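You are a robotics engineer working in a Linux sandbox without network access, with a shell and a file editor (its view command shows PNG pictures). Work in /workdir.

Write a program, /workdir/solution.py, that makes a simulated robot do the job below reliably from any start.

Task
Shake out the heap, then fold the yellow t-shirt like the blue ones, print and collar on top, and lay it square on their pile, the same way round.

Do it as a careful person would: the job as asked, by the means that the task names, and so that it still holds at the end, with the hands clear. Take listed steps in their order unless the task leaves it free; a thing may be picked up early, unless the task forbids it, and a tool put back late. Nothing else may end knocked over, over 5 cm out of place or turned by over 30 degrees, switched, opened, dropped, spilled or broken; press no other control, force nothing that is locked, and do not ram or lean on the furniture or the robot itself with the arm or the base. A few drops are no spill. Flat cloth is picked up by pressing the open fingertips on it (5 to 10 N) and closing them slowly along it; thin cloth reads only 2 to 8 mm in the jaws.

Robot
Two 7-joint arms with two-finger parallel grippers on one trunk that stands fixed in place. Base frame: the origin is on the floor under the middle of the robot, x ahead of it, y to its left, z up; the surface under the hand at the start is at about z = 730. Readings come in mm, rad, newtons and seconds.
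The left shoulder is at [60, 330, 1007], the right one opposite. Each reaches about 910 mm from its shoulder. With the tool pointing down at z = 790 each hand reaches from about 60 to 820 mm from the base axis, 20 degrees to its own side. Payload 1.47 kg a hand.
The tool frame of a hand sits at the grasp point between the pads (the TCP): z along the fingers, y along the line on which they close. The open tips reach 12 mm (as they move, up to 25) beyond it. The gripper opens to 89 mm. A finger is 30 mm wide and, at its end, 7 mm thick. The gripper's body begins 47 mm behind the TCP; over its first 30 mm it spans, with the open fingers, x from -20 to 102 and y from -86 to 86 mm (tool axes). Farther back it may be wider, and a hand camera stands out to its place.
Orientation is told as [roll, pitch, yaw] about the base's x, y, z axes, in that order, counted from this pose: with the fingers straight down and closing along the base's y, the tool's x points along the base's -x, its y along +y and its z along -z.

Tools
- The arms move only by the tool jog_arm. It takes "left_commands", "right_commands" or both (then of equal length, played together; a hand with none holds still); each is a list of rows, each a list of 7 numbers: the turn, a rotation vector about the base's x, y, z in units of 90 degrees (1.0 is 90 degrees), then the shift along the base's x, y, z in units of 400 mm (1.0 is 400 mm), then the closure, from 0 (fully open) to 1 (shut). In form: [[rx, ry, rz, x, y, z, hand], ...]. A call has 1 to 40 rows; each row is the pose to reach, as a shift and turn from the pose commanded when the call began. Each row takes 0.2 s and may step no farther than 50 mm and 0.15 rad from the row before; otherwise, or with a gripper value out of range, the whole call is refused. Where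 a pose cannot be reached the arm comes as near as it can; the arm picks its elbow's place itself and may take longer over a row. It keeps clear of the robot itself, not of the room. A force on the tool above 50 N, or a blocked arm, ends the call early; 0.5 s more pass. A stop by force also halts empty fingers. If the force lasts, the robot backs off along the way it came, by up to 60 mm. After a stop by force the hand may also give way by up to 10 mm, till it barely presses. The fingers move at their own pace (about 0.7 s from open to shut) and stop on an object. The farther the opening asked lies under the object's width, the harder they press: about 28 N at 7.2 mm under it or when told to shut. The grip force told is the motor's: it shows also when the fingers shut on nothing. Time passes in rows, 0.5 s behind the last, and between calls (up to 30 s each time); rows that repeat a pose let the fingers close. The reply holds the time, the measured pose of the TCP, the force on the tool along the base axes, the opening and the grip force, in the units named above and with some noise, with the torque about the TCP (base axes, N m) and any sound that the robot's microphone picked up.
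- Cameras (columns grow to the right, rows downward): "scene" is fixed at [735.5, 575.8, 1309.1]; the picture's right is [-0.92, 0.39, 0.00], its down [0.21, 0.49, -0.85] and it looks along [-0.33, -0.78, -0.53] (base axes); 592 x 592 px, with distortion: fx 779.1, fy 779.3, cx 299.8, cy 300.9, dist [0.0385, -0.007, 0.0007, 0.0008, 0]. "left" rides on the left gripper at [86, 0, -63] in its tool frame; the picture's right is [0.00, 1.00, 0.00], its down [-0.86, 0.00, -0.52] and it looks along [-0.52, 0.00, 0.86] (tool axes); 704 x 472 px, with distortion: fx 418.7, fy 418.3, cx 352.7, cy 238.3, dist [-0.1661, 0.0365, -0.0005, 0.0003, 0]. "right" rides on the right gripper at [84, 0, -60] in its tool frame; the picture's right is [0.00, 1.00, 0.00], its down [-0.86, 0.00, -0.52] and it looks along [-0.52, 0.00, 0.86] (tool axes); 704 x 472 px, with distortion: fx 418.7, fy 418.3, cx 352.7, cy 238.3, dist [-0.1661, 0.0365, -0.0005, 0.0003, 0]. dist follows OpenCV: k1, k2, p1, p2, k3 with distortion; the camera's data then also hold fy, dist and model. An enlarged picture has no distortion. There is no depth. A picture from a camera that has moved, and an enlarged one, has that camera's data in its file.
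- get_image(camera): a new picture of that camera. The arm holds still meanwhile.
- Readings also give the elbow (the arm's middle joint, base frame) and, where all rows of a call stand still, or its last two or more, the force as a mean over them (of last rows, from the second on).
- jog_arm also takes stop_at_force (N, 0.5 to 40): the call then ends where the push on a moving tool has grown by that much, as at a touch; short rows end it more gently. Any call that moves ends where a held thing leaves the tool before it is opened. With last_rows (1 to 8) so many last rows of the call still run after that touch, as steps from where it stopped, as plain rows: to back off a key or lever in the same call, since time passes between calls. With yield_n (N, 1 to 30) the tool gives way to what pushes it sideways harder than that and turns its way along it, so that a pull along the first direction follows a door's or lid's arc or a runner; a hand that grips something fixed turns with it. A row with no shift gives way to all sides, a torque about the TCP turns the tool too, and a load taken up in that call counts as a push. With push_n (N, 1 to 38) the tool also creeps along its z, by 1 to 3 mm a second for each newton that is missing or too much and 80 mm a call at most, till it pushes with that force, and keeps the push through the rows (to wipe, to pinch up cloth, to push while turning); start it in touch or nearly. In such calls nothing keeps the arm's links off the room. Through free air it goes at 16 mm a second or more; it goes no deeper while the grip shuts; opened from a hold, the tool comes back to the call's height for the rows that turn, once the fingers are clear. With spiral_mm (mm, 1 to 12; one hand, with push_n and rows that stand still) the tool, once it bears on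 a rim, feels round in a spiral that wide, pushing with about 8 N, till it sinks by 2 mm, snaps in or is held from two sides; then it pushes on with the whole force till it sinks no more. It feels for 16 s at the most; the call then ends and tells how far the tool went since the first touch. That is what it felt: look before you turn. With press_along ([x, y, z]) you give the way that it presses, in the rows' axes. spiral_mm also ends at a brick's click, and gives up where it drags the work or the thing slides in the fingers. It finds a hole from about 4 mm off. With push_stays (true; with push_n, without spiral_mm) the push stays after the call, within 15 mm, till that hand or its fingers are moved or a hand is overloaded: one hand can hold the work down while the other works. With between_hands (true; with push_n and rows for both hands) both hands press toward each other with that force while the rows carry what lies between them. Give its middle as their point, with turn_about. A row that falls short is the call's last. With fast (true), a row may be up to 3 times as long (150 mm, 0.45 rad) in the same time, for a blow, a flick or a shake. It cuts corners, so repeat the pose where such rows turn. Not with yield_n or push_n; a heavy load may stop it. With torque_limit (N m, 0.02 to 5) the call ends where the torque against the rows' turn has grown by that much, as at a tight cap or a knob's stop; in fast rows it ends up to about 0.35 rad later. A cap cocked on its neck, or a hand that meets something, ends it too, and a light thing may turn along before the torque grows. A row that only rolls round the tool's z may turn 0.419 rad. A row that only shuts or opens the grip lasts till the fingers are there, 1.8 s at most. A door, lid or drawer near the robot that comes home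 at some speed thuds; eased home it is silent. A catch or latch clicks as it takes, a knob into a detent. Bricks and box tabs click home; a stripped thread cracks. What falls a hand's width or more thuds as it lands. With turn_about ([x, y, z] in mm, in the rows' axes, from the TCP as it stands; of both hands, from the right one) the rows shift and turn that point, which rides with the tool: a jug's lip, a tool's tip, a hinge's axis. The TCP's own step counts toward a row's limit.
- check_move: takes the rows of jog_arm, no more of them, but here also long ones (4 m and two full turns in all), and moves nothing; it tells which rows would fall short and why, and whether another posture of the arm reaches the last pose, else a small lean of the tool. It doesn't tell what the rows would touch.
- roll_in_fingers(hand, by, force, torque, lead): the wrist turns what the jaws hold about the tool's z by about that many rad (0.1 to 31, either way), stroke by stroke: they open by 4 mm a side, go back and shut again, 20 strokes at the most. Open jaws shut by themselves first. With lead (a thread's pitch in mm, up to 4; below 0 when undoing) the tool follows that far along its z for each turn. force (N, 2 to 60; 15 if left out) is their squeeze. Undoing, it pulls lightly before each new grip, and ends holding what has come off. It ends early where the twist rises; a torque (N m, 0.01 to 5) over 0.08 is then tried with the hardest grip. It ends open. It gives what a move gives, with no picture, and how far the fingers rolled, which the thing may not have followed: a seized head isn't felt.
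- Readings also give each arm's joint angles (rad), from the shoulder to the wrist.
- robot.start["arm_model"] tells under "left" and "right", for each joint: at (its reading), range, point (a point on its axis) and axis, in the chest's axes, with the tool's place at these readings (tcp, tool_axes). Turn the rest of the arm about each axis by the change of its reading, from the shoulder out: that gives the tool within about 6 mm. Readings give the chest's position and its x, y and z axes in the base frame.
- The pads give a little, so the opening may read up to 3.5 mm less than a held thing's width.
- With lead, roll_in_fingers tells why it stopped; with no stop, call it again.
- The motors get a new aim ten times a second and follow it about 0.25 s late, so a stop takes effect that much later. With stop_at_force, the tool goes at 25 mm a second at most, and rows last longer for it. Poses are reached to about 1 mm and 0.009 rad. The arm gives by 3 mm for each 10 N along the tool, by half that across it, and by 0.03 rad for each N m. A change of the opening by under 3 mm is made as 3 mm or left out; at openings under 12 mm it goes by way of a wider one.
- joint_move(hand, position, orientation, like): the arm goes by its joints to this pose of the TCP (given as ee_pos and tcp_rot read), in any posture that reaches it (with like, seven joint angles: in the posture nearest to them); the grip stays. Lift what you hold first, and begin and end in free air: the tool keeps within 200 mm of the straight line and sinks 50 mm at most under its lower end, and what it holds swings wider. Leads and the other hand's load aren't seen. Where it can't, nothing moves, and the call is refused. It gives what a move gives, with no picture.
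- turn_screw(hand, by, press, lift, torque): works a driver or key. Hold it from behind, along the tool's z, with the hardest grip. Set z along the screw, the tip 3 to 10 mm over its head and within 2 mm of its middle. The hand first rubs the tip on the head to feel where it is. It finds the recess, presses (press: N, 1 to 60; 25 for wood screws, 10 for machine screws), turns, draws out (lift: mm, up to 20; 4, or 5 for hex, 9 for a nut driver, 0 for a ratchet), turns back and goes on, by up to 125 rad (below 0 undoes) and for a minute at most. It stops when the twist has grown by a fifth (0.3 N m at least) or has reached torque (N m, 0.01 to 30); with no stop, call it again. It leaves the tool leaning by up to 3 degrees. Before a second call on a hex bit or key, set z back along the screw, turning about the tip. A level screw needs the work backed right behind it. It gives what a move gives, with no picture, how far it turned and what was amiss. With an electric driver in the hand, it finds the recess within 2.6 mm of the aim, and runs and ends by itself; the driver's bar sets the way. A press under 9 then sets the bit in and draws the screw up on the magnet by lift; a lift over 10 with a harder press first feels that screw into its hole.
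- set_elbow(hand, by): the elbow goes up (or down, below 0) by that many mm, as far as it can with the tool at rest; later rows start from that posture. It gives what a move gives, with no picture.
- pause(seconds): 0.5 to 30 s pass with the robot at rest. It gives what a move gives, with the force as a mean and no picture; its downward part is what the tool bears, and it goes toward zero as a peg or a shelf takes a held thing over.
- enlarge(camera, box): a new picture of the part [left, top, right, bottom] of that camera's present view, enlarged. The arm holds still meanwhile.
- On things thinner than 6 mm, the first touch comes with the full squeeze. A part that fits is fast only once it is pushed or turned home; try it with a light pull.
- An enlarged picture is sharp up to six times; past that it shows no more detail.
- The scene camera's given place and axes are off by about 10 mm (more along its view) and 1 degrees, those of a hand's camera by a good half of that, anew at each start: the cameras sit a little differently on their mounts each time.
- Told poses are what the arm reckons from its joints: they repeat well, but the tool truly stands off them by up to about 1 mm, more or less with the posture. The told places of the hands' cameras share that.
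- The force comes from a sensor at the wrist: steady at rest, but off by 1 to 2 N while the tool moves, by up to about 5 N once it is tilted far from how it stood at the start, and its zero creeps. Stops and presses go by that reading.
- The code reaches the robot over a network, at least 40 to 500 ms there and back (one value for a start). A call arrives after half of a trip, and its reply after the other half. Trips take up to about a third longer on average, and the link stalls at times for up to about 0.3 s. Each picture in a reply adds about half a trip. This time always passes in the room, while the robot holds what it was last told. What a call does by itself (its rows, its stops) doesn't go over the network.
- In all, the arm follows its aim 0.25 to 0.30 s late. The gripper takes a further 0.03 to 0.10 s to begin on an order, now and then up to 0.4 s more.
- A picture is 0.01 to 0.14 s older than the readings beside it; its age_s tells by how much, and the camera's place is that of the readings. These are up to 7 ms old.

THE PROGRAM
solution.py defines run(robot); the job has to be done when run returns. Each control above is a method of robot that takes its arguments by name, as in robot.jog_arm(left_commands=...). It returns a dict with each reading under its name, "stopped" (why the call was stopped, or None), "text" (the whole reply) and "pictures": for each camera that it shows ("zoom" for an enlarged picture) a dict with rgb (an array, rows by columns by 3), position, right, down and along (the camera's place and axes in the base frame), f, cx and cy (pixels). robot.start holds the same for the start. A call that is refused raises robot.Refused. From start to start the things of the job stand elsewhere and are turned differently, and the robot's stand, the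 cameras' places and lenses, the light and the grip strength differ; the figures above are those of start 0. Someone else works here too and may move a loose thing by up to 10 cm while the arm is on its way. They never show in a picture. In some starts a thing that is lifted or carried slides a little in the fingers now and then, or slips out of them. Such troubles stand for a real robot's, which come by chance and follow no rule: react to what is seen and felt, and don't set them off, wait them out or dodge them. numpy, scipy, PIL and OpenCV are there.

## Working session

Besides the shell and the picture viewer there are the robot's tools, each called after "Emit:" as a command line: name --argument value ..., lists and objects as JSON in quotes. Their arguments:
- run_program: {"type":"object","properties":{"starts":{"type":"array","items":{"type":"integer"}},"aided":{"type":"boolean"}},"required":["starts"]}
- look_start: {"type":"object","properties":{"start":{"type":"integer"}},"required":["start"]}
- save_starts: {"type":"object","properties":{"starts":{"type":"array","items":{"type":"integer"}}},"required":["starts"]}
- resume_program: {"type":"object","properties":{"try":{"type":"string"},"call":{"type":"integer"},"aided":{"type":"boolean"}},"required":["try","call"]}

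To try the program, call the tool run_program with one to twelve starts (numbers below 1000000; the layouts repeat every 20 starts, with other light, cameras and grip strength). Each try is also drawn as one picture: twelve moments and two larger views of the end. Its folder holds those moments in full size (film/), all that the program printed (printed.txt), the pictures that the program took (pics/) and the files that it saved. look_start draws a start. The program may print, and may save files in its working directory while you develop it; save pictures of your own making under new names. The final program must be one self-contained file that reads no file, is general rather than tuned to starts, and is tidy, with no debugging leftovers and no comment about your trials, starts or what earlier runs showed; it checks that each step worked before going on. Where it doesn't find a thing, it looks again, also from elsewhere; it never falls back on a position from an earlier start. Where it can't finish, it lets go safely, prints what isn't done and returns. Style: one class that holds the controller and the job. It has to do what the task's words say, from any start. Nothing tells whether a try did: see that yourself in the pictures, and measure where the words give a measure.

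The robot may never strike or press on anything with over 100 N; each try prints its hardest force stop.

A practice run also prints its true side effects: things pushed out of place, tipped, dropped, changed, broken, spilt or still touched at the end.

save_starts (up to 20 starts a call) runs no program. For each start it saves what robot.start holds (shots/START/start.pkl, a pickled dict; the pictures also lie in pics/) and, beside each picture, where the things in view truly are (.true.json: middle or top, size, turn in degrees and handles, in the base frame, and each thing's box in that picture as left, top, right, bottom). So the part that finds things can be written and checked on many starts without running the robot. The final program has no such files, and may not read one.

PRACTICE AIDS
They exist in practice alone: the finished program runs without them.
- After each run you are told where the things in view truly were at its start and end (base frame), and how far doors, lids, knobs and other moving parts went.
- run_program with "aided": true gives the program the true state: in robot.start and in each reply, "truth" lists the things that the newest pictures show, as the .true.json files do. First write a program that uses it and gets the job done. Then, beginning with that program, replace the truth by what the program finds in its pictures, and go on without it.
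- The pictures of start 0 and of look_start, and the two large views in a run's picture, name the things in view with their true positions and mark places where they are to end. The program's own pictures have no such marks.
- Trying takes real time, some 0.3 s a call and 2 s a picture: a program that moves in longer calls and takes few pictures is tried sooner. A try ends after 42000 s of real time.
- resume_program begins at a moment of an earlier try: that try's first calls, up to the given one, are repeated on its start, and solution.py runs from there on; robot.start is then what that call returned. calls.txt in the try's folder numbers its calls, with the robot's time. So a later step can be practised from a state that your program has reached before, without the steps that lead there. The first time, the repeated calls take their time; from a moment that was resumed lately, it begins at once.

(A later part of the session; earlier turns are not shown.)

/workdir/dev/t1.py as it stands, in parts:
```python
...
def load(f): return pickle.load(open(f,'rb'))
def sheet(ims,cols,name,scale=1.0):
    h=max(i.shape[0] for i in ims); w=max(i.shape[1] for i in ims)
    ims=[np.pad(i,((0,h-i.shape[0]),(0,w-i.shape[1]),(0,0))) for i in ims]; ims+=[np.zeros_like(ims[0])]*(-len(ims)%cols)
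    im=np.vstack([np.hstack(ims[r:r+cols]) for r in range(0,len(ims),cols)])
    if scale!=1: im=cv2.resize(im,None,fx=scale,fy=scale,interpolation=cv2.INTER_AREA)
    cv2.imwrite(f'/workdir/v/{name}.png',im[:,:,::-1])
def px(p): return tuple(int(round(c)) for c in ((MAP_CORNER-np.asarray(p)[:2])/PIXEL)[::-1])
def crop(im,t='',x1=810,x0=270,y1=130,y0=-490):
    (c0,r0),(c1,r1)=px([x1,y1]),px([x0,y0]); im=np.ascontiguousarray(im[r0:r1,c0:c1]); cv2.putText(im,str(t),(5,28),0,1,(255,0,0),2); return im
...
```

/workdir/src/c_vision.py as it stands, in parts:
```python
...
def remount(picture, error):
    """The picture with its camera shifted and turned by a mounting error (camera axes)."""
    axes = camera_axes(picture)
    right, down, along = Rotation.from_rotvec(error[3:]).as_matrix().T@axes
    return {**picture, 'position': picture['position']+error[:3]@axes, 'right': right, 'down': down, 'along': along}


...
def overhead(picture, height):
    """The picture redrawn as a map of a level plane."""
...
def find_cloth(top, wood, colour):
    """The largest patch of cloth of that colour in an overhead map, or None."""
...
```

Emit:
run_program --starts '[0,1,2,3,4,5,6,8,9,12,15,17]' --aided true

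```text
start 0: the program ran to its end; ended at 219 s after 97 calls; force stops 0; side effects: none; picture: runs/007_start0/film.png
truly, at the start (base frame, mm): yellow t-shirt middle [521.0, -155.0, 758.0], its own corners (two of the hem, then the upper outer ends) [[490.0, -97.0, 732.0], [448.0, -178.0, 732.0], [449.0, -219.0, 731.0], [549.0, -66.0, 731.0]], the middle of its top edge [575.0, -241.0, 732.0], 21% lying open
truly, at the end (base frame, mm): yellow t-shirt middle [472.0, -715.0, 793.0], its own corners (two of the hem, then the upper outer ends) [[490.0, -656.0, 784.0], [461.0, -742.0, 802.0], [602.0, -767.0, 741.0], [518.0, -585.0, 741.0]], the middle of its top edge [574.0, -766.0, 786.0], 33% lying open; folded blue t-shirt middle [478.0, -712.0, 772.0], turned -75.0 degrees; folded blue t-shirt middle [488.0, -699.0, 750.0], turned -77.0 degrees; shirt board middle [482.0, -706.0, 735.0], turned -76.0 degrees

start 1: the program ran to its end; ended at 222 s after 81 calls; force stops 0; side effects: none; picture: runs/007_start1/film.png
truly, at the start (base frame, mm): yellow t-shirt middle [538.0, -153.0, 757.0], its own corners (two of the hem, then the upper outer ends) [[542.0, -144.0, 731.0], [496.0, -181.0, 731.0], [465.0, -205.0, 732.0], [610.0, -97.0, 731.0]], the middle of its top edge [431.0, -160.0, 733.0], 25% lying open
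truly, at the end (base frame, mm): yellow t-shirt middle [515.0, -150.0, 735.0], its own corners (two of the hem, then the upper outer ends) [[738.0, 27.0, 737.0], [748.0, -290.0, 741.0], [381.0, -316.0, 745.0], [408.0, 34.0, 731.0]], the middle of its top edge [324.0, -172.0, 735.0], 91% lying open; die sandwich leaflet middle [959.0, 386.0, 863.0], turned -90.0 degrees

start 2: the program ran to its end; ended at 257 s after 103 calls; force stops 0; side effects: bt tee is still touched; picture: runs/007_start2/film.png
truly, at the start (base frame, mm): yellow t-shirt middle [515.0, -162.0, 758.0], its own corners (two of the hem, then the upper outer ends) [[449.0, -156.0, 732.0], [493.0, -236.0, 732.0], [527.0, -258.0, 731.0], [457.0, -89.0, 731.0]], the middle of its top edge [616.0, -166.0, 732.0], 20% lying open
truly, at the end (base frame, mm): yellow t-shirt middle [478.0, -511.0, 753.0], its own corners (two of the hem, then the upper outer ends) [[480.0, -557.0, 736.0], [490.0, -577.0, 734.0], [624.0, -595.0, 737.0], [490.0, -551.0, 745.0]], the middle of its top edge [582.0, -555.0, 732.0], 23% lying open; folded blue t-shirt middle [515.0, -743.0, 750.0], turned -95.0 degrees; folded blue t-shirt middle [505.0, -743.0, 772.0], turned -93.0 degrees; shirt board middle [511.0, -739.0, 735.0], turned -94.0 degrees

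start 3: the program ran to its end; ended at 197 s after 79 calls; force stops 0; side effects: none; picture: runs/007_start3/film.png
truly, at the start (base frame, mm): yellow t-shirt middle [516.0, -151.0, 757.0], its own corners (two of the hem, then the upper outer ends) [[506.0, -145.0, 731.0], [537.0, -195.0, 731.0], [557.0, -230.0, 732.0], [469.0, -71.0, 731.0]], the middle of its top edge [507.0, -258.0, 733.0], 24% lying open
truly, at the end (base frame, mm): yellow t-shirt middle [489.0, -176.0, 735.0], its own corners (two of the hem, then the upper outer ends) [[619.0, -408.0, 734.0], [340.0, -377.0, 742.0], [352.0, -30.0, 758.0], [740.0, -116.0, 739.0]], the middle of its top edge [513.0, 10.0, 732.0], 90% lying open; folded blue t-shirt middle [486.0, -712.0, 772.0], turned -107.0 degrees; folded blue t-shirt middle [495.0, -710.0, 750.0], turned -110.0 degrees; shirt board middle [492.0, -709.0, 735.0], turned -109.0 degrees

start 4: the program ran to its end; ended at 226 s after 83 calls; force stops 0; side effects: none; picture: runs/007_start4/film.png
truly, at the start (base frame, mm): yellow t-shirt middle [523.0, -148.0, 757.0], its own corners (two of the hem, then the upper outer ends) [[517.0, -139.0, 731.0], [522.0, -197.0, 731.0], [523.0, -238.0, 732.0], [518.0, -56.0, 731.0]], the middle of its top edge [467.0, -239.0, 733.0], 24% lying open
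truly, at the end (base frame, mm): yellow t-shirt middle [391.0, -165.0, 739.0], its own corners (two of the hem, then the upper outer ends) [[391.0, -193.0, 761.0], [341.0, -403.0, 753.0], [538.0, -179.0, 738.0], [519.0, -4.0, 731.0]], the middle of its top edge [368.0, 10.0, 736.0], 45% lying open; folded blue t-shirt middle [527.0, -725.0, 772.0], turned -69.0 degrees; folded blue t-shirt middle [535.0, -717.0, 750.0], turned -71.0 degrees; shirt board middle [530.0, -719.0, 735.0], turned -70.0 degrees

start 5: the program ran to its end; ended at 300 s after 100 calls; force stops 1, the hardest at 63 N; side effects: none; picture: runs/007_start5/film.png
truly, at the start (base frame, mm): yellow t-shirt middle [509.0, -159.0, 757.0], its own corners (two of the hem, then the upper outer ends) [[499.0, -159.0, 731.0], [552.0, -183.0, 731.0], [588.0, -201.0, 732.0], [426.0, -119.0, 731.0]], the middle of its top edge [562.0, -252.0, 733.0], 24% lying open
truly, at the end (base frame, mm): yellow t-shirt middle [553.0, -127.0, 734.0], its own corners (two of the hem, then the upper outer ends) [[781.0, 14.0, 741.0], [763.0, -294.0, 734.0], [441.0, -311.0, 731.0], [420.0, 26.0, 740.0]], the middle of its top edge [361.0, -108.0, 732.0], 91% lying open; die sandwich leaflet middle [959.0, 386.0, 863.0], turned -90.0 degrees

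start 6: the program ran to its end; ended at 238 s after 97 calls; force stops 0; side effects: none; picture: runs/007_start6/film.png
truly, at the start (base frame, mm): yellow t-shirt middle [528.0, -148.0, 757.0], its own corners (two of the hem, then the upper outer ends) [[525.0, -138.0, 731.0], [512.0, -195.0, 731.0], [502.0, -234.0, 732.0], [550.0, -59.0, 731.0]], the middle of its top edge [447.0, -219.0, 733.0], 24% lying open; die sandwich leaflet middle [959.0, 386.0, 863.0], turned -90.0 degrees
truly, at the end (base frame, mm): yellow t-shirt middle [463.0, -763.0, 799.0], its own corners (two of the hem, then the upper outer ends) [[543.0, -691.0, 786.0], [528.0, -847.0, 791.0], [514.0, -783.0, 803.0], [529.0, -691.0, 813.0]], the middle of its top edge [565.0, -803.0, 784.0], 24% lying open; folded blue t-shirt middle [511.0, -769.0, 772.0], turned -94.0 degrees; folded blue t-shirt middle [521.0, -770.0, 750.0], turned -96.0 degrees; shirt board middle [516.0, -765.0, 735.0], turned -95.0 degrees

start 8: the program ran to its end; ended at 262 s after 115 calls; force stops 0; side effects: none; picture: runs/007_start8/film.png
truly, at the start (base frame, mm): yellow t-shirt middle [516.0, -171.0, 758.0], its own corners (two of the hem, then the upper outer ends) [[465.0, -212.0, 732.0], [553.0, -238.0, 732.0], [593.0, -229.0, 731.0], [423.0, -160.0, 731.0]], the middle of its top edge [590.0, -101.0, 732.0], 20% lying open
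truly, at the end (base frame, mm): yellow t-shirt middle [535.0, -768.0, 798.0], its own corners (two of the hem, then the upper outer ends) [[597.0, -693.0, 783.0], [541.0, -790.0, 784.0], [594.0, -778.0, 784.0], [566.0, -635.0, 742.0]], the middle of its top edge [621.0, -743.0, 785.0], 28% lying open; folded blue t-shirt middle [510.0, -778.0, 772.0], turned -60.0 degrees; folded blue t-shirt middle [516.0, -773.0, 750.0], turned -62.0 degrees; shirt board middle [513.0, -771.0, 735.0], turned -61.0 degrees

start 9: the program ran to its end; ended at 183 s after 71 calls; force stops 0; side effects: none; picture: runs/007_start9/film.png
truly, at the start (base frame, mm): yellow t-shirt middle [515.0, -178.0, 757.0], its own corners (two of the hem, then the upper outer ends) [[513.0, -189.0, 731.0], [550.0, -143.0, 731.0], [576.0, -113.0, 732.0], [456.0, -249.0, 731.0]], the middle of its top edge [619.0, -151.0, 733.0], 24% lying open
truly, at the end (base frame, mm): yellow t-shirt middle [470.0, -541.0, 755.0], its own corners (two of the hem, then the upper outer ends) [[507.0, -563.0, 741.0], [438.0, -639.0, 741.0], [444.0, -636.0, 747.0], [520.0, -558.0, 731.0]], the middle of its top edge [529.0, -653.0, 738.0], 22% lying open; folded blue t-shirt middle [498.0, -854.0, 772.0], turned -87.0 degrees; folded blue t-shirt middle [510.0, -848.0, 750.0], turned -89.0 degrees; shirt board middle [503.0, -849.0, 735.0], turned -88.0 degrees

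start 12: the program ran to its end; ended at 254 s after 100 calls; force stops 0; side effects: none; picture: runs/007_start12/film.png
truly, at the start (base frame, mm): yellow t-shirt middle [533.0, -172.0, 758.0], its own corners (two of the hem, then the upper outer ends) [[585.0, -212.0, 732.0], [589.0, -120.0, 732.0], [571.0, -84.0, 731.0], [545.0, -265.0, 731.0]], the middle of its top edge [447.0, -117.0, 732.0], 20% lying open
truly, at the end (base frame, mm): yellow t-shirt middle [461.0, -731.0, 800.0], its own corners (two of the hem, then the upper outer ends) [[496.0, -651.0, 792.0], [509.0, -801.0, 784.0], [586.0, -757.0, 771.0], [511.0, -659.0, 784.0]], the middle of its top edge [560.0, -732.0, 783.0], 27% lying open; folded blue t-shirt middle [449.0, -740.0, 772.0], turned -82.0 degrees; folded blue t-shirt middle [461.0, -729.0, 750.0], turned -84.0 degrees; shirt board middle [454.0, -734.0, 735.0], turned -83.0 degrees

start 15: the program ran to its end; ended at 247 s after 96 calls; force stops 0; side effects: none; picture: runs/007_start15/film.png
truly, at the start (base frame, mm): yellow t-shirt middle [518.0, -173.0, 758.0], its own corners (two of the hem, then the upper outer ends) [[482.0, -228.0, 732.0], [573.0, -227.0, 732.0], [608.0, -206.0, 731.0], [426.0, -190.0, 731.0]], the middle of its top edge [569.0, -85.0, 732.0], 20% lying open
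truly, at the end (base frame, mm): yellow t-shirt middle [517.0, -770.0, 794.0], its own corners (two of the hem, then the upper outer ends) [[521.0, -741.0, 796.0], [507.0, -802.0, 801.0], [595.0, -843.0, 794.0], [599.0, -711.0, 756.0]], the middle of its top edge [640.0, -774.0, 781.0], 34% lying open; folded blue t-shirt middle [473.0, -757.0, 772.0], turned -104.0 degrees; folded blue t-shirt middle [482.0, -757.0, 750.0], turned -107.0 degrees; shirt board middle [464.0, -749.0, 735.0], turned -105.0 degrees

start 17: the program ran to its end; ended at 199 s after 91 calls; force stops 0; side effects: none; picture: runs/007_start17/film.png
truly, at the start (base frame, mm): yellow t-shirt middle [531.0, -156.0, 758.0], its own corners (two of the hem, then the upper outer ends) [[561.0, -98.0, 732.0], [470.0, -109.0, 732.0], [438.0, -133.0, 731.0], [620.0, -129.0, 731.0]], the middle of its top edge [490.0, -249.0, 732.0], 20% lying open
truly, at the end (base frame, mm): yellow t-shirt middle [487.0, -776.0, 800.0], its own corners (two of the hem, then the upper outer ends) [[556.0, -726.0, 785.0], [517.0, -765.0, 783.0], [623.0, -810.0, 789.0], [513.0, -782.0, 809.0]], the middle of its top edge [585.0, -774.0, 784.0], 25% lying open; folded blue t-shirt middle [525.0, -775.0, 772.0], turned -90.0 degrees; folded blue t-shirt middle [536.0, -772.0, 750.0], turned -93.0 degrees; shirt board middle [531.0, -770.0, 735.0], turned -92.0 degrees
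```

```bash
cd /workdir; cat dev/lg.py; for s in 0 1 2 3 4 5 6 8 9 12 15 17; do echo "=== $s"; grep -E 'LAYOUT|^pile|SPREAD|FRONT|SHIRT|^strip|^packet|^carry|^turned|^placed|scoop|shake|zoom' runs/007_start$s/log.txt | grep -v find_pile | cut -c1-130 | sed -e "s/{'left.*//" ; tail -2 runs/007_start$s/log.txt | cut -c1-30; done | grep -v "jog shake"
```

```text
import sys,re
def brief(path,pat='.'):
    out=[];t0=r0=0
    for l in open(path):
        m=re.match(r'\[([\d.]+) real (\d+)\] (\w+) (\S*) ?(n=\d+)?',l)
        if not m:
            if not l.startswith(('   truth','pinch')) and re.search(pat,l): out.append(l.strip()[:150])
            continue
        t,r=float(m[1]),int(m[2])
        hs=re.findall(r'([LR]) \[\s*(\S+)\s+(\S+)\s+(\S+).*?\] w([\d.]+) F\[(.*?)\]',l)
        tail=l.split(']')[-1].strip()[:90]
        s=f"{t:.0f} {m[4]} {m[5] or ''} {t-t0:.1f}s/{r-r0} "+' '.join(f"{h[0]}z{float(h[3]):.0f} w{h[4]} F{','.join(str(round(float(x))) for x in h[5].split(','))}" for h in hs)+' '+tail
        if re.search(pat,s): out.append(s)
        t0,r0=t,r
    return out
if __name__=='__main__':
    print('\n'.join(brief(sys.argv[1],sys.argv[2] if len(sys.argv)>2 else '.')))
=== 0
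LAYOUT 0 1 1 0 narrow True
pile namespace(frame=array([ 475.8, -713.2,  195.4]), size=array([216.3, 175.2]), fill=np.float64(0.9881558760900588), sticking_ou
   pic 11 zoom lay_flat call 22 open 0.21
   pic 13 zoom lay_flat call 28 open 0.33
SPREAD False None 
   pic 15 zoom lay_flat call 36 open 0.4
SPREAD False None 
   pic 17 zoom lay_flat call 44 open 0.6
SPREAD False None 
   pic 19 zoom lay_flat call 52 open 0.72
SPREAD True None 
FRONT False
   pic 22 zoom lay_flat call 61 open 0.86
SHIRT 5 [ 726.1 -218.8  169.2] flat True hem True up False
   pic 24 zoom fold_sides call 67 open 0.7
   pic 26 zoom fold_sides call 73 open 0.47
strip namespace(frame=array([ 514. , -195.3,  164.2]), size=array([379.7, 178.2]), fill=np.float64(1.0008053019781675), sticking_o
   pic 28 zoom fold_in_half call 79 open 0.3
packet namespace(frame=array([ 596.6, -208.6,  164.7]), size=array([225.7, 190.6]), fill=np.float64(0.9737075048263758), sticking_
carry narrow 74.67344661876726 -149.25729959541957
   pic 30 zoom carry call 85 open 0.15
   pic 32 zoom carry call 88 open 0.14
   pic 34 zoom carry call 91 open 0.32
   pic 36 zoom work call 94 open 0.33
   pic 38 zoom work call 97 open 0.33
placed namespace(frame=array([ 471.1, -712.2,  203.2]), size=array([227.7, 208.1]), fill=np.float64(0.9417840058628161), sticking_
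   pic 38 zoom work call 97 op
placed namespace(frame=array([
=== 1
LAYOUT 1 1 0 1 narrow False
pile namespace(frame=array([ 519.7, -747.4,  203.7]), size=array([217. , 176.2]), fill=np.float64(0.9878920025031133), sticking_ou
   pic 11 zoom lay_flat call 22 open 0.25
   pic 13 zoom lay_flat call 28 open 0.29
SPREAD False None 
   pic 15 zoom lay_flat call 36 open 0.56
SPREAD True None 
   pic 17 zoom lay_flat call 43 open 0.58
SPREAD False None 
   pic 19 zoom lay_flat call 51 open 0.62
SHIRT 4 [ 541.6 -351.4  142.6] flat False hem False up True
SPREAD False None 
   pic 21 zoom lay_flat call 59 open 0.43
SPREAD False None 
   pic 23 zoom lay_flat call 67 open 0.38
SPREAD False None 
   pic 25 zoom lay_flat call 75 open 0.37
SPREAD True None 
FRONT True
FRONT True
[221.8 real 6526] jog spread n
=== 2
LAYOUT 2 0 0 1 scoop True
pile namespace(frame=array([ 505.5, -742.6,  177.5]), size=array([215.9, 174.6]), fill=np.float64(0.9888262982130314), sticking_ou
   pic 11 zoom lay_flat call 22 open 0.2
SPREAD False None 
   pic 13 zoom lay_flat call 30 open 0.64
SPREAD True None 
   pic 15 zoom lay_flat call 39 open 0.21
SPREAD False None 
   pic 17 zoom lay_flat call 47 open 0.4
SPREAD False None 
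   pic 19 zoom lay_flat call 55 open 0.36
SPREAD False None 
   pic 21 zoom lay_flat call 63 open 0.36
SPREAD True None 
FRONT False
   pic 24 zoom lay_flat call 72 open 0.87
SHIRT 6 [ 717.2 -179.1  171.5] flat True hem True up False
   pic 26 zoom fold_sides call 78 open 0.6
   pic 28 zoom fold_sides call 84 open 0.42
strip namespace(frame=array([ 507.5, -138.4,  170.5]), size=array([386.5, 161.6]), fill=np.float64(0.9712736576430471), sticking_o
   pic 30 zoom fold_in_half call 90 open 0.27
packet namespace(frame=array([ 585.4, -148.2,  167.1]), size=array([225.2, 173.4]), fill=np.float64(0.9800583890934547), sticking_
carry scoop 77.14648331678842 -169.66729334988804
   pic 32 zoom carry call 96 open 0.12
   pic 34 zoom work call 101 open 0.23
placed None
[256.2 real 8131] jog retire n
placed None
=== 3
LAYOUT 3 0 1 0 two True
pile namespace(frame=array([ 484.7, -709. ,  163. ]), size=array([215.6, 174.8]), fill=np.float64(0.9888545240693987), sticking_ou
   pic 11 zoom lay_flat call 22 open 0.24
SPREAD False None 
   pic 13 zoom lay_flat call 30 open 0.65
SPREAD False None 
   pic 15 zoom lay_flat call 38 open 0.69
SPREAD True None 
FRONT True
   pic 18 zoom lay_flat call 47 open 0.94
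SHIRT 3 [ 310.3 -138.8   -0.4] flat True hem True up False
   pic 20 zoom fold_sides call 53 open 0.67
   pic 22 zoom lay_flat call 57 open 0.67
SPREAD False None 
   pic 24 zoom lay_flat call 65 open 0.56
SPREAD False None 
   pic 26 zoom lay_flat call 74 open 0.22
SPREAD False None 
[190.4 real 6284] jog spread n
[196.9 real 6489] jog spread n
=== 4
LAYOUT 4 1 1 2 scoop False
pile namespace(frame=array([ 523.9, -726.5,  201.3]), size=array([216. , 175.4]), fill=np.float64(0.9904633125990081), sticking_ou
   pic 11 zoom lay_flat call 22 open 0.24
   pic 13 zoom lay_flat call 28 open 0.3
SPREAD False None 
   pic 15 zoom lay_flat call 36 open 0.57
SPREAD True None 
FRONT True
   pic 18 zoom lay_flat call 45 open 0.83
SPREAD False None 
   pic 20 zoom lay_flat call 53 open 0.62
SHIRT 4 [ 554.6 -315.7  148.3] flat False hem False up True
SPREAD False None 
   pic 22 zoom lay_flat call 62 open 0.24
SPREAD False None 
   pic 24 zoom lay_flat call 70 open 0.45
SPREAD False None 
   pic 26 zoom lay_flat call 78 open 0.62
SHIRT 7 [545.8 -73.6 220.2] flat False hem False up True
SPREAD False None 
[218.3 real 6665] jog spread n
[225.4 real 6880] jog spread n
=== 5
LAYOUT 5 0 0 2 narrow True
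pile namespace(frame=array([ 475.5, -802.7,  155.9]), size=array([215.3, 174.6]), fill=np.float64(0.9872651218271824), sticking_ou
   pic 11 zoom lay_flat call 22 open 0.24
SPREAD False None 
   pic 13 zoom lay_flat call 31 open 0.21
SPREAD False None 
   pic 15 zoom lay_flat call 39 open 0.41
SPREAD False None 
   pic 17 zoom lay_flat call 47 open 0.59
SPREAD False None 
   pic 19 zoom lay_flat call 55 open 0.72
SPREAD True None 
FRONT True
   pic 22 zoom lay_flat call 64 open 0.94
SHIRT 5 [ 336.1 -112.8   -3.4] flat True hem True up False
   pic 24 zoom fold_sides call 70 open 0.66
   pic 26 zoom lay_flat call 78 open 0.6
SPREAD False None 
   pic 28 zoom lay_flat call 86 open 0.48
SPREAD True None 
FRONT True
   pic 31 zoom lay_flat call 95 open 0.89
SHIRT 2 [ 319.7 -120.2   -2.4] flat False hem True up False
SPREAD True True 
[293.2 real 7554] jog spread n
[300.1 real 7675] jog spread n
=== 6
LAYOUT 6 1 0 0 wide False
pile namespace(frame=array([ 509.6, -770. ,  176.5]), size=array([216.7, 175.4]), fill=np.float64(0.9890719518452329), sticking_ou
   pic 11 zoom lay_flat call 22 open 0.24
   pic 13 zoom lay_flat call 28 open 0.33
SPREAD False None 
   pic 15 zoom lay_flat call 36 open 0.58
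SPREAD False None 
   pic 17 zoom lay_flat call 44 open 0.6
SHIRT 3 [ 535.1 -350.9  140.3] flat False hem False up True
SPREAD False None 
   pic 19 zoom lay_flat call 52 open 0.71
SPREAD True None 
FRONT True
   pic 22 zoom lay_flat call 61 open 0.94
SHIRT 5 [ 309.7 -155.2    1. ] flat True hem True up False
   pic 24 zoom fold_sides call 67 open 0.66
   pic 26 zoom fold_sides call 73 open 0.42
strip namespace(frame=array([ 538.9, -152. ,   -3.7]), size=array([416.4, 145.4]), fill=np.float64(1.0045984925574916), sticking_o
   pic 28 zoom fold_in_half call 79 open 0.24
packet namespace(frame=array([ 410.9, -153.1,   -5.8]), size=array([209.9, 175.5]), fill=np.float64(0.9439561889429101), sticking_
carry wide -95.80660932151623 2.2731214536684092
   pic 30 zoom carry call 85 open 0.11
   pic 32 zoom carry call 88 open 0.11
   pic 34 zoom carry call 91 open 0.21
   pic 36 zoom work call 94 open 0.24
   pic 38 zoom work call 97 open 0.24
placed namespace(frame=array([ 472.7, -770.2,  178.3]), size=array([202.7, 185.4]), fill=np.float64(0.9224434795160552), sticking_
   pic 38 zoom work call 97 op
placed namespace(frame=array([
=== 8
LAYOUT 8 1 1 1 two False
pile namespace(frame=array([ 508.7, -776.4,  210.9]), size=array([216.8, 176. ]), fill=np.float64(0.9873236430805946), sticking_ou
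   pic 11 zoom lay_flat call 22 open 0.2
   pic 13 zoom lay_flat call 28 open 0.34
SPREAD False None 
   pic 15 zoom lay_flat call 36 open 0.57
SPREAD True None 
FRONT True
   pic 18 zoom lay_flat call 45 open 0.89
SHIRT 3 [ 304.4 -143.5    1. ] flat False hem True up False
SPREAD True True 
   pic 20 zoom lay_flat call 53 open 0.91
SHIRT 4 [ 311.4 -158.7    1.2] flat False hem True up False
SPREAD False None 
   pic 22 zoom lay_flat call 62 open 0.24
SPREAD False None 
   pic 24 zoom lay_flat call 70 open 0.55
SPREAD True None 
FRONT True
   pic 27 zoom lay_flat call 79 open 0.92
SHIRT 7 [ 305.8 -151.8    1.9] flat True hem True up False
   pic 29 zoom fold_sides call 85 open 0.68
   pic 31 zoom fold_sides call 91 open 0.47
strip namespace(frame=array([ 534.3, -147. ,   -1.6]), size=array([415.1, 165.6]), fill=np.float64(0.9918887937776165), sticking_o
   pic 33 zoom fold_in_half call 97 open 0.23
packet namespace(frame=array([ 400.1, -140.3,    2.2]), size=array([195.1, 170.4]), fill=np.float64(0.991633159850365), sticking_o
   pic 35 zoom work call 103 open 0.41
turned namespace(frame=array([ 376.9, -137. ,  190.6]), size=array([230.5, 251.5]), fill=np.float64(0.980216092251893), sticking_o
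   pic 37 zoom carry_plain call 109 open 0.14
   pic 39 zoom work call 112 open 0.28
   pic 41 zoom work call 115 open 0.28
placed namespace(frame=array([ 532. , -774.3,  203.6]), size=array([215.9, 186.4]), fill=np.float64(0.9270199054460064), sticking_
   pic 41 zoom work call 115 o
placed namespace(frame=array([
=== 9
LAYOUT 9 0 1 1 scoop True
pile namespace(frame=array([ 495.6, -854.3,  183.3]), size=array([215.5, 174.5]), fill=np.float64(0.9917784179804797), sticking_ou
   pic 11 zoom lay_flat call 22 open 0.24
SPREAD False None 
   pic 13 zoom lay_flat call 30 open 0.64
SPREAD True None 
FRONT False
   pic 16 zoom lay_flat call 39 open 0.87
SHIRT 2 [ 724.1 -188.1  175.6] flat True hem True up False
   pic 18 zoom fold_sides call 45 open 0.68
   pic 20 zoom fold_sides call 51 open 0.44
strip namespace(frame=array([ 506.5, -184.2,  170.7]), size=array([391.8, 170.2]), fill=np.float64(0.9795551197077377), sticking_o
   pic 22 zoom fold_in_half call 57 open 0.28
packet namespace(frame=array([ 595. , -197.3,  171.9]), size=array([223.4, 191.7]), fill=np.float64(0.9348223105032639), sticking_
carry scoop 81.92002819200741 -168.62430153365165
   pic 24 zoom carry call 63 open 0.15
   pic 26 zoom work call 68 open 0.22
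   pic 28 zoom work call 71 open 0.22
placed namespace(frame=array([ 486.3, -584.4,  143.6]), size=array([168.3, 149.7]), fill=np.float64(0.9535770989010504), sticking_
   pic 28 zoom work call 71 op
placed namespace(frame=array([
=== 12
LAYOUT 12 0 0 0 scoop False
pile namespace(frame=array([ 446.5, -738.4,  188.5]), size=array([215.1, 174.7]), fill=np.float64(0.9875175563321182), sticking_ou
   pic 11 zoom lay_flat call 22 open 0.2
SPREAD False None 
   pic 13 zoom lay_flat call 31 open 0.17
SPREAD False None 
   pic 15 zoom lay_flat call 39 open 0.32
SPREAD False None 
   pic 17 zoom lay_flat call 47 open 0.89
SHIRT 3 [549.3   8.9 255.3] flat False hem False up True
SPREAD False None 
   pic 19 zoom lay_flat call 55 open 0.73
SPREAD True None 
FRONT True
   pic 22 zoom lay_flat call 64 open 0.93
SHIRT 5 [ 308.7 -139.2   -0. ] flat True hem True up False
   pic 24 zoom fold_sides call 70 open 0.67
   pic 26 zoom fold_sides call 76 open 0.43
strip namespace(frame=array([ 536.2, -138. ,   -4.1]), size=array([412.6, 148.3]), fill=np.float64(1.0147670419971286), sticking_o
   pic 28 zoom fold_in_half call 82 open 0.26
packet namespace(frame=array([ 412.9, -130.9,   -3.4]), size=array([211.6, 176.6]), fill=np.float64(0.974511066560255), sticking_o
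carry narrow -93.44857548895 11.995075255586698
   pic 30 zoom carry call 88 open 0.12
   pic 32 zoom carry call 91 open 0.13
   pic 34 zoom carry call 94 open 0.27
   pic 36 zoom work call 97 open 0.27
   pic 38 zoom work call 100 open 0.27
placed namespace(frame=array([ 457.4, -738.9,  200.4]), size=array([230.6, 175. ]), fill=np.float64(0.9663346364712981), sticking_
   pic 38 zoom work call 100 o
placed namespace(frame=array([
=== 15
LAYOUT 15 1 0 2 two True
pile namespace(frame=array([ 455.6, -753.4,  166.7]), size=array([215.9, 175.2]), fill=np.float64(0.9894197677545665), sticking_ou
   pic 11 zoom lay_flat call 22 open 0.2
   pic 13 zoom lay_flat call 28 open 0.34
SPREAD False None 
   pic 15 zoom lay_flat call 36 open 0.54
SPREAD False None 
   pic 17 zoom lay_flat call 44 open 0.9
SHIRT 3 [ 556.2 -398.7  106.6] flat True hem True up True
SPREAD True True 
   pic 19 zoom lay_flat call 52 open 0.86
SHIRT 4 [ 320.2 -180.5    3. ] flat False hem True up False
SPREAD True True 
   pic 21 zoom lay_flat call 60 open 0.88
SHIRT 5 [ 347.7 -135.4   -1.1] flat False hem True up False
   pic 23 zoom fold_sides call 66 open 0.67
   pic 25 zoom fold_sides call 72 open 0.45
strip namespace(frame=array([ 575.5, -133.6,   -7.1]), size=array([410.5, 169.2]), fill=np.float64(0.9592917569719938), sticking_o
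   pic 27 zoom fold_in_half call 78 open 0.26
packet namespace(frame=array([ 461.4, -109.2,    1.5]), size=array([209.7, 194.2]), fill=np.float64(0.9238111669829965), sticking_
   pic 29 zoom work call 84 open 0.44
turned namespace(frame=array([ 450.8, -103.6,  180.9]), size=array([261.4, 261.5]), fill=np.float64(0.9280010282013199), sticking_
   pic 31 zoom carry_plain call 90 open 0.15
   pic 33 zoom work call 93 open 0.34
   pic 35 zoom work call 96 open 0.34
placed namespace(frame=array([ 490.6, -777.3,  189.5]), size=array([258.2, 198.5]), fill=np.float64(0.9067577826527596), sticking_
   pic 35 zoom work call 96 op
placed namespace(frame=array([
=== 17
LAYOUT 17 0 1 2 wide False
pile namespace(frame=array([ 522. , -773.6,  180. ]), size=array([216.5, 175.3]), fill=np.float64(0.9911966317297773), sticking_ou
   pic 11 zoom lay_flat call 22 open 0.2
SPREAD False None 
   pic 13 zoom lay_flat call 30 open 0.58
SPREAD False None 
   pic 15 zoom lay_flat call 38 open 0.54
SPREAD False None 
   pic 17 zoom lay_flat call 46 open 0.64
SPREAD True None 
FRONT True
   pic 20 zoom lay_flat call 55 open 0.93
SHIRT 4 [ 334.6 -127.3   -1.8] flat True hem True up False
   pic 22 zoom fold_sides call 61 open 0.66
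   pic 24 zoom fold_sides call 67 open 0.41
strip namespace(frame=array([ 566.9, -132.3,   -4.1]), size=array([411.9, 147.6]), fill=np.float64(0.9845341063817404), sticking_o
   pic 26 zoom fold_in_half call 73 open 0.23
packet namespace(frame=array([ 448.9, -117.9,    0.8]), size=array([204.8, 161.2]), fill=np.float64(0.9945573425410402), sticking_
carry wide -89.15764506963879 -0.8423747903938192
   pic 28 zoom carry call 79 open 0.1
   pic 30 zoom carry call 82 open 0.12
   pic 32 zoom carry call 85 open 0.23
   pic 34 zoom work call 88 open 0.25
   pic 36 zoom work call 91 open 0.25
placed namespace(frame=array([ 502. , -775.9,  162.6]), size=array([241.3, 163. ]), fill=np.float64(0.8828316392764186), sticking_
   pic 36 zoom work call 91 op
placed namespace(frame=array([
```

View /workdir/runs/007_start17/film.png

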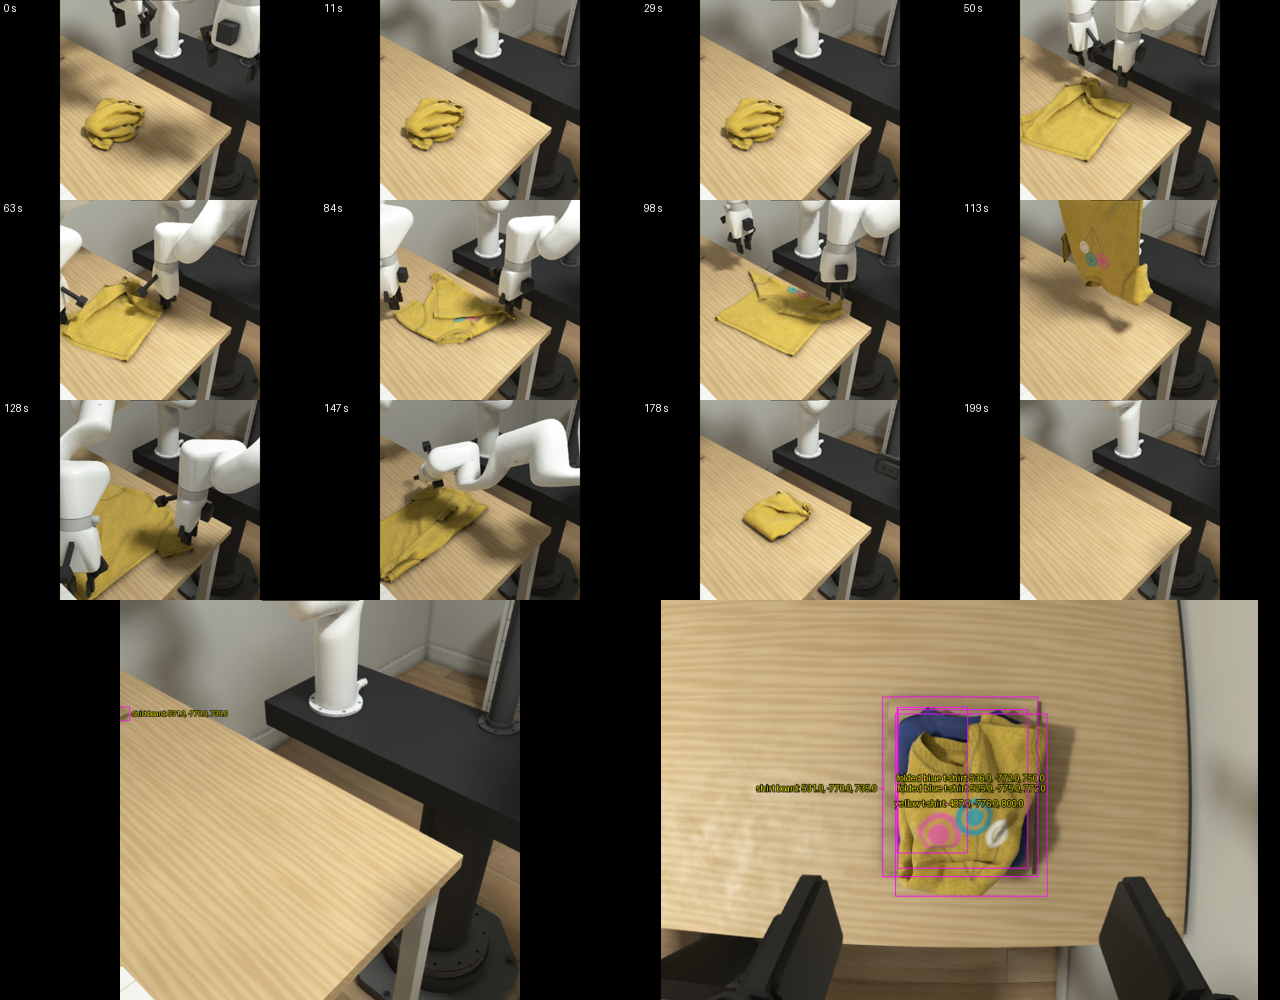

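```bash
cd /workdir; cat > dev/r.py <<'E'
exec(open('/workdir/dev/t1.py').read().split("if __name__")[0]); exec(open('/workdir/src/d_shape.py').read())
import os,re
def files(run,s,pat): return [f for f in sorted(glob.glob(f'/workdir/runs/{run:03d}_start{s}/p_*.pkl')) if re.search(pat,os.path.basename(f))]
def topof(f,h=735):
    z=load(f); return overhead(remount(z,z['mount']),h),z
def clothof(f,h=735,col='yellow'):
    top,z=topof(f,h); c=find_cloth(top,z['wood'],col)
    if c: c.truth=[t for t in z['truth'] or [] if 'yellow' in t['name']]; c.held=z['held']
    return c
def grid(im):
    for x in range(300,801,100):
        for y in range(-1000,201,100): cv2.drawMarker(im,px([x,y]),(0,0,255),cv2.MARKER_CROSS,7,1)
    return im
def starts(run): return sorted(int(d.split('start')[1]) for d in glob.glob(f'/workdir/runs/{run:03d}_start*'))
E
cat > dev/t7.py <<'E'
exec(open('/workdir/dev/r.py').read())
ims=[]
for s in map(int,sys.argv[2:]):
    fs=files(int(sys.argv[1]),s,'zoom_(lay_flat|fold)')
    k=[i for i,f in enumerate(fs) if 'fold_sides' in f][0]
    for f in (fs[k-1:k+3]):
        ims.append(crop(grid(topof(f,738)[0]),f'{s}',830,270,130,-430))
sheet(ims,4,'a',1)
E
python3 dev/t7.py 7 0 2 9 6; cp v/a.png v/b.png;  python3 dev/t7.py 7 8 12 15 17
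```

```text
(no output)
```

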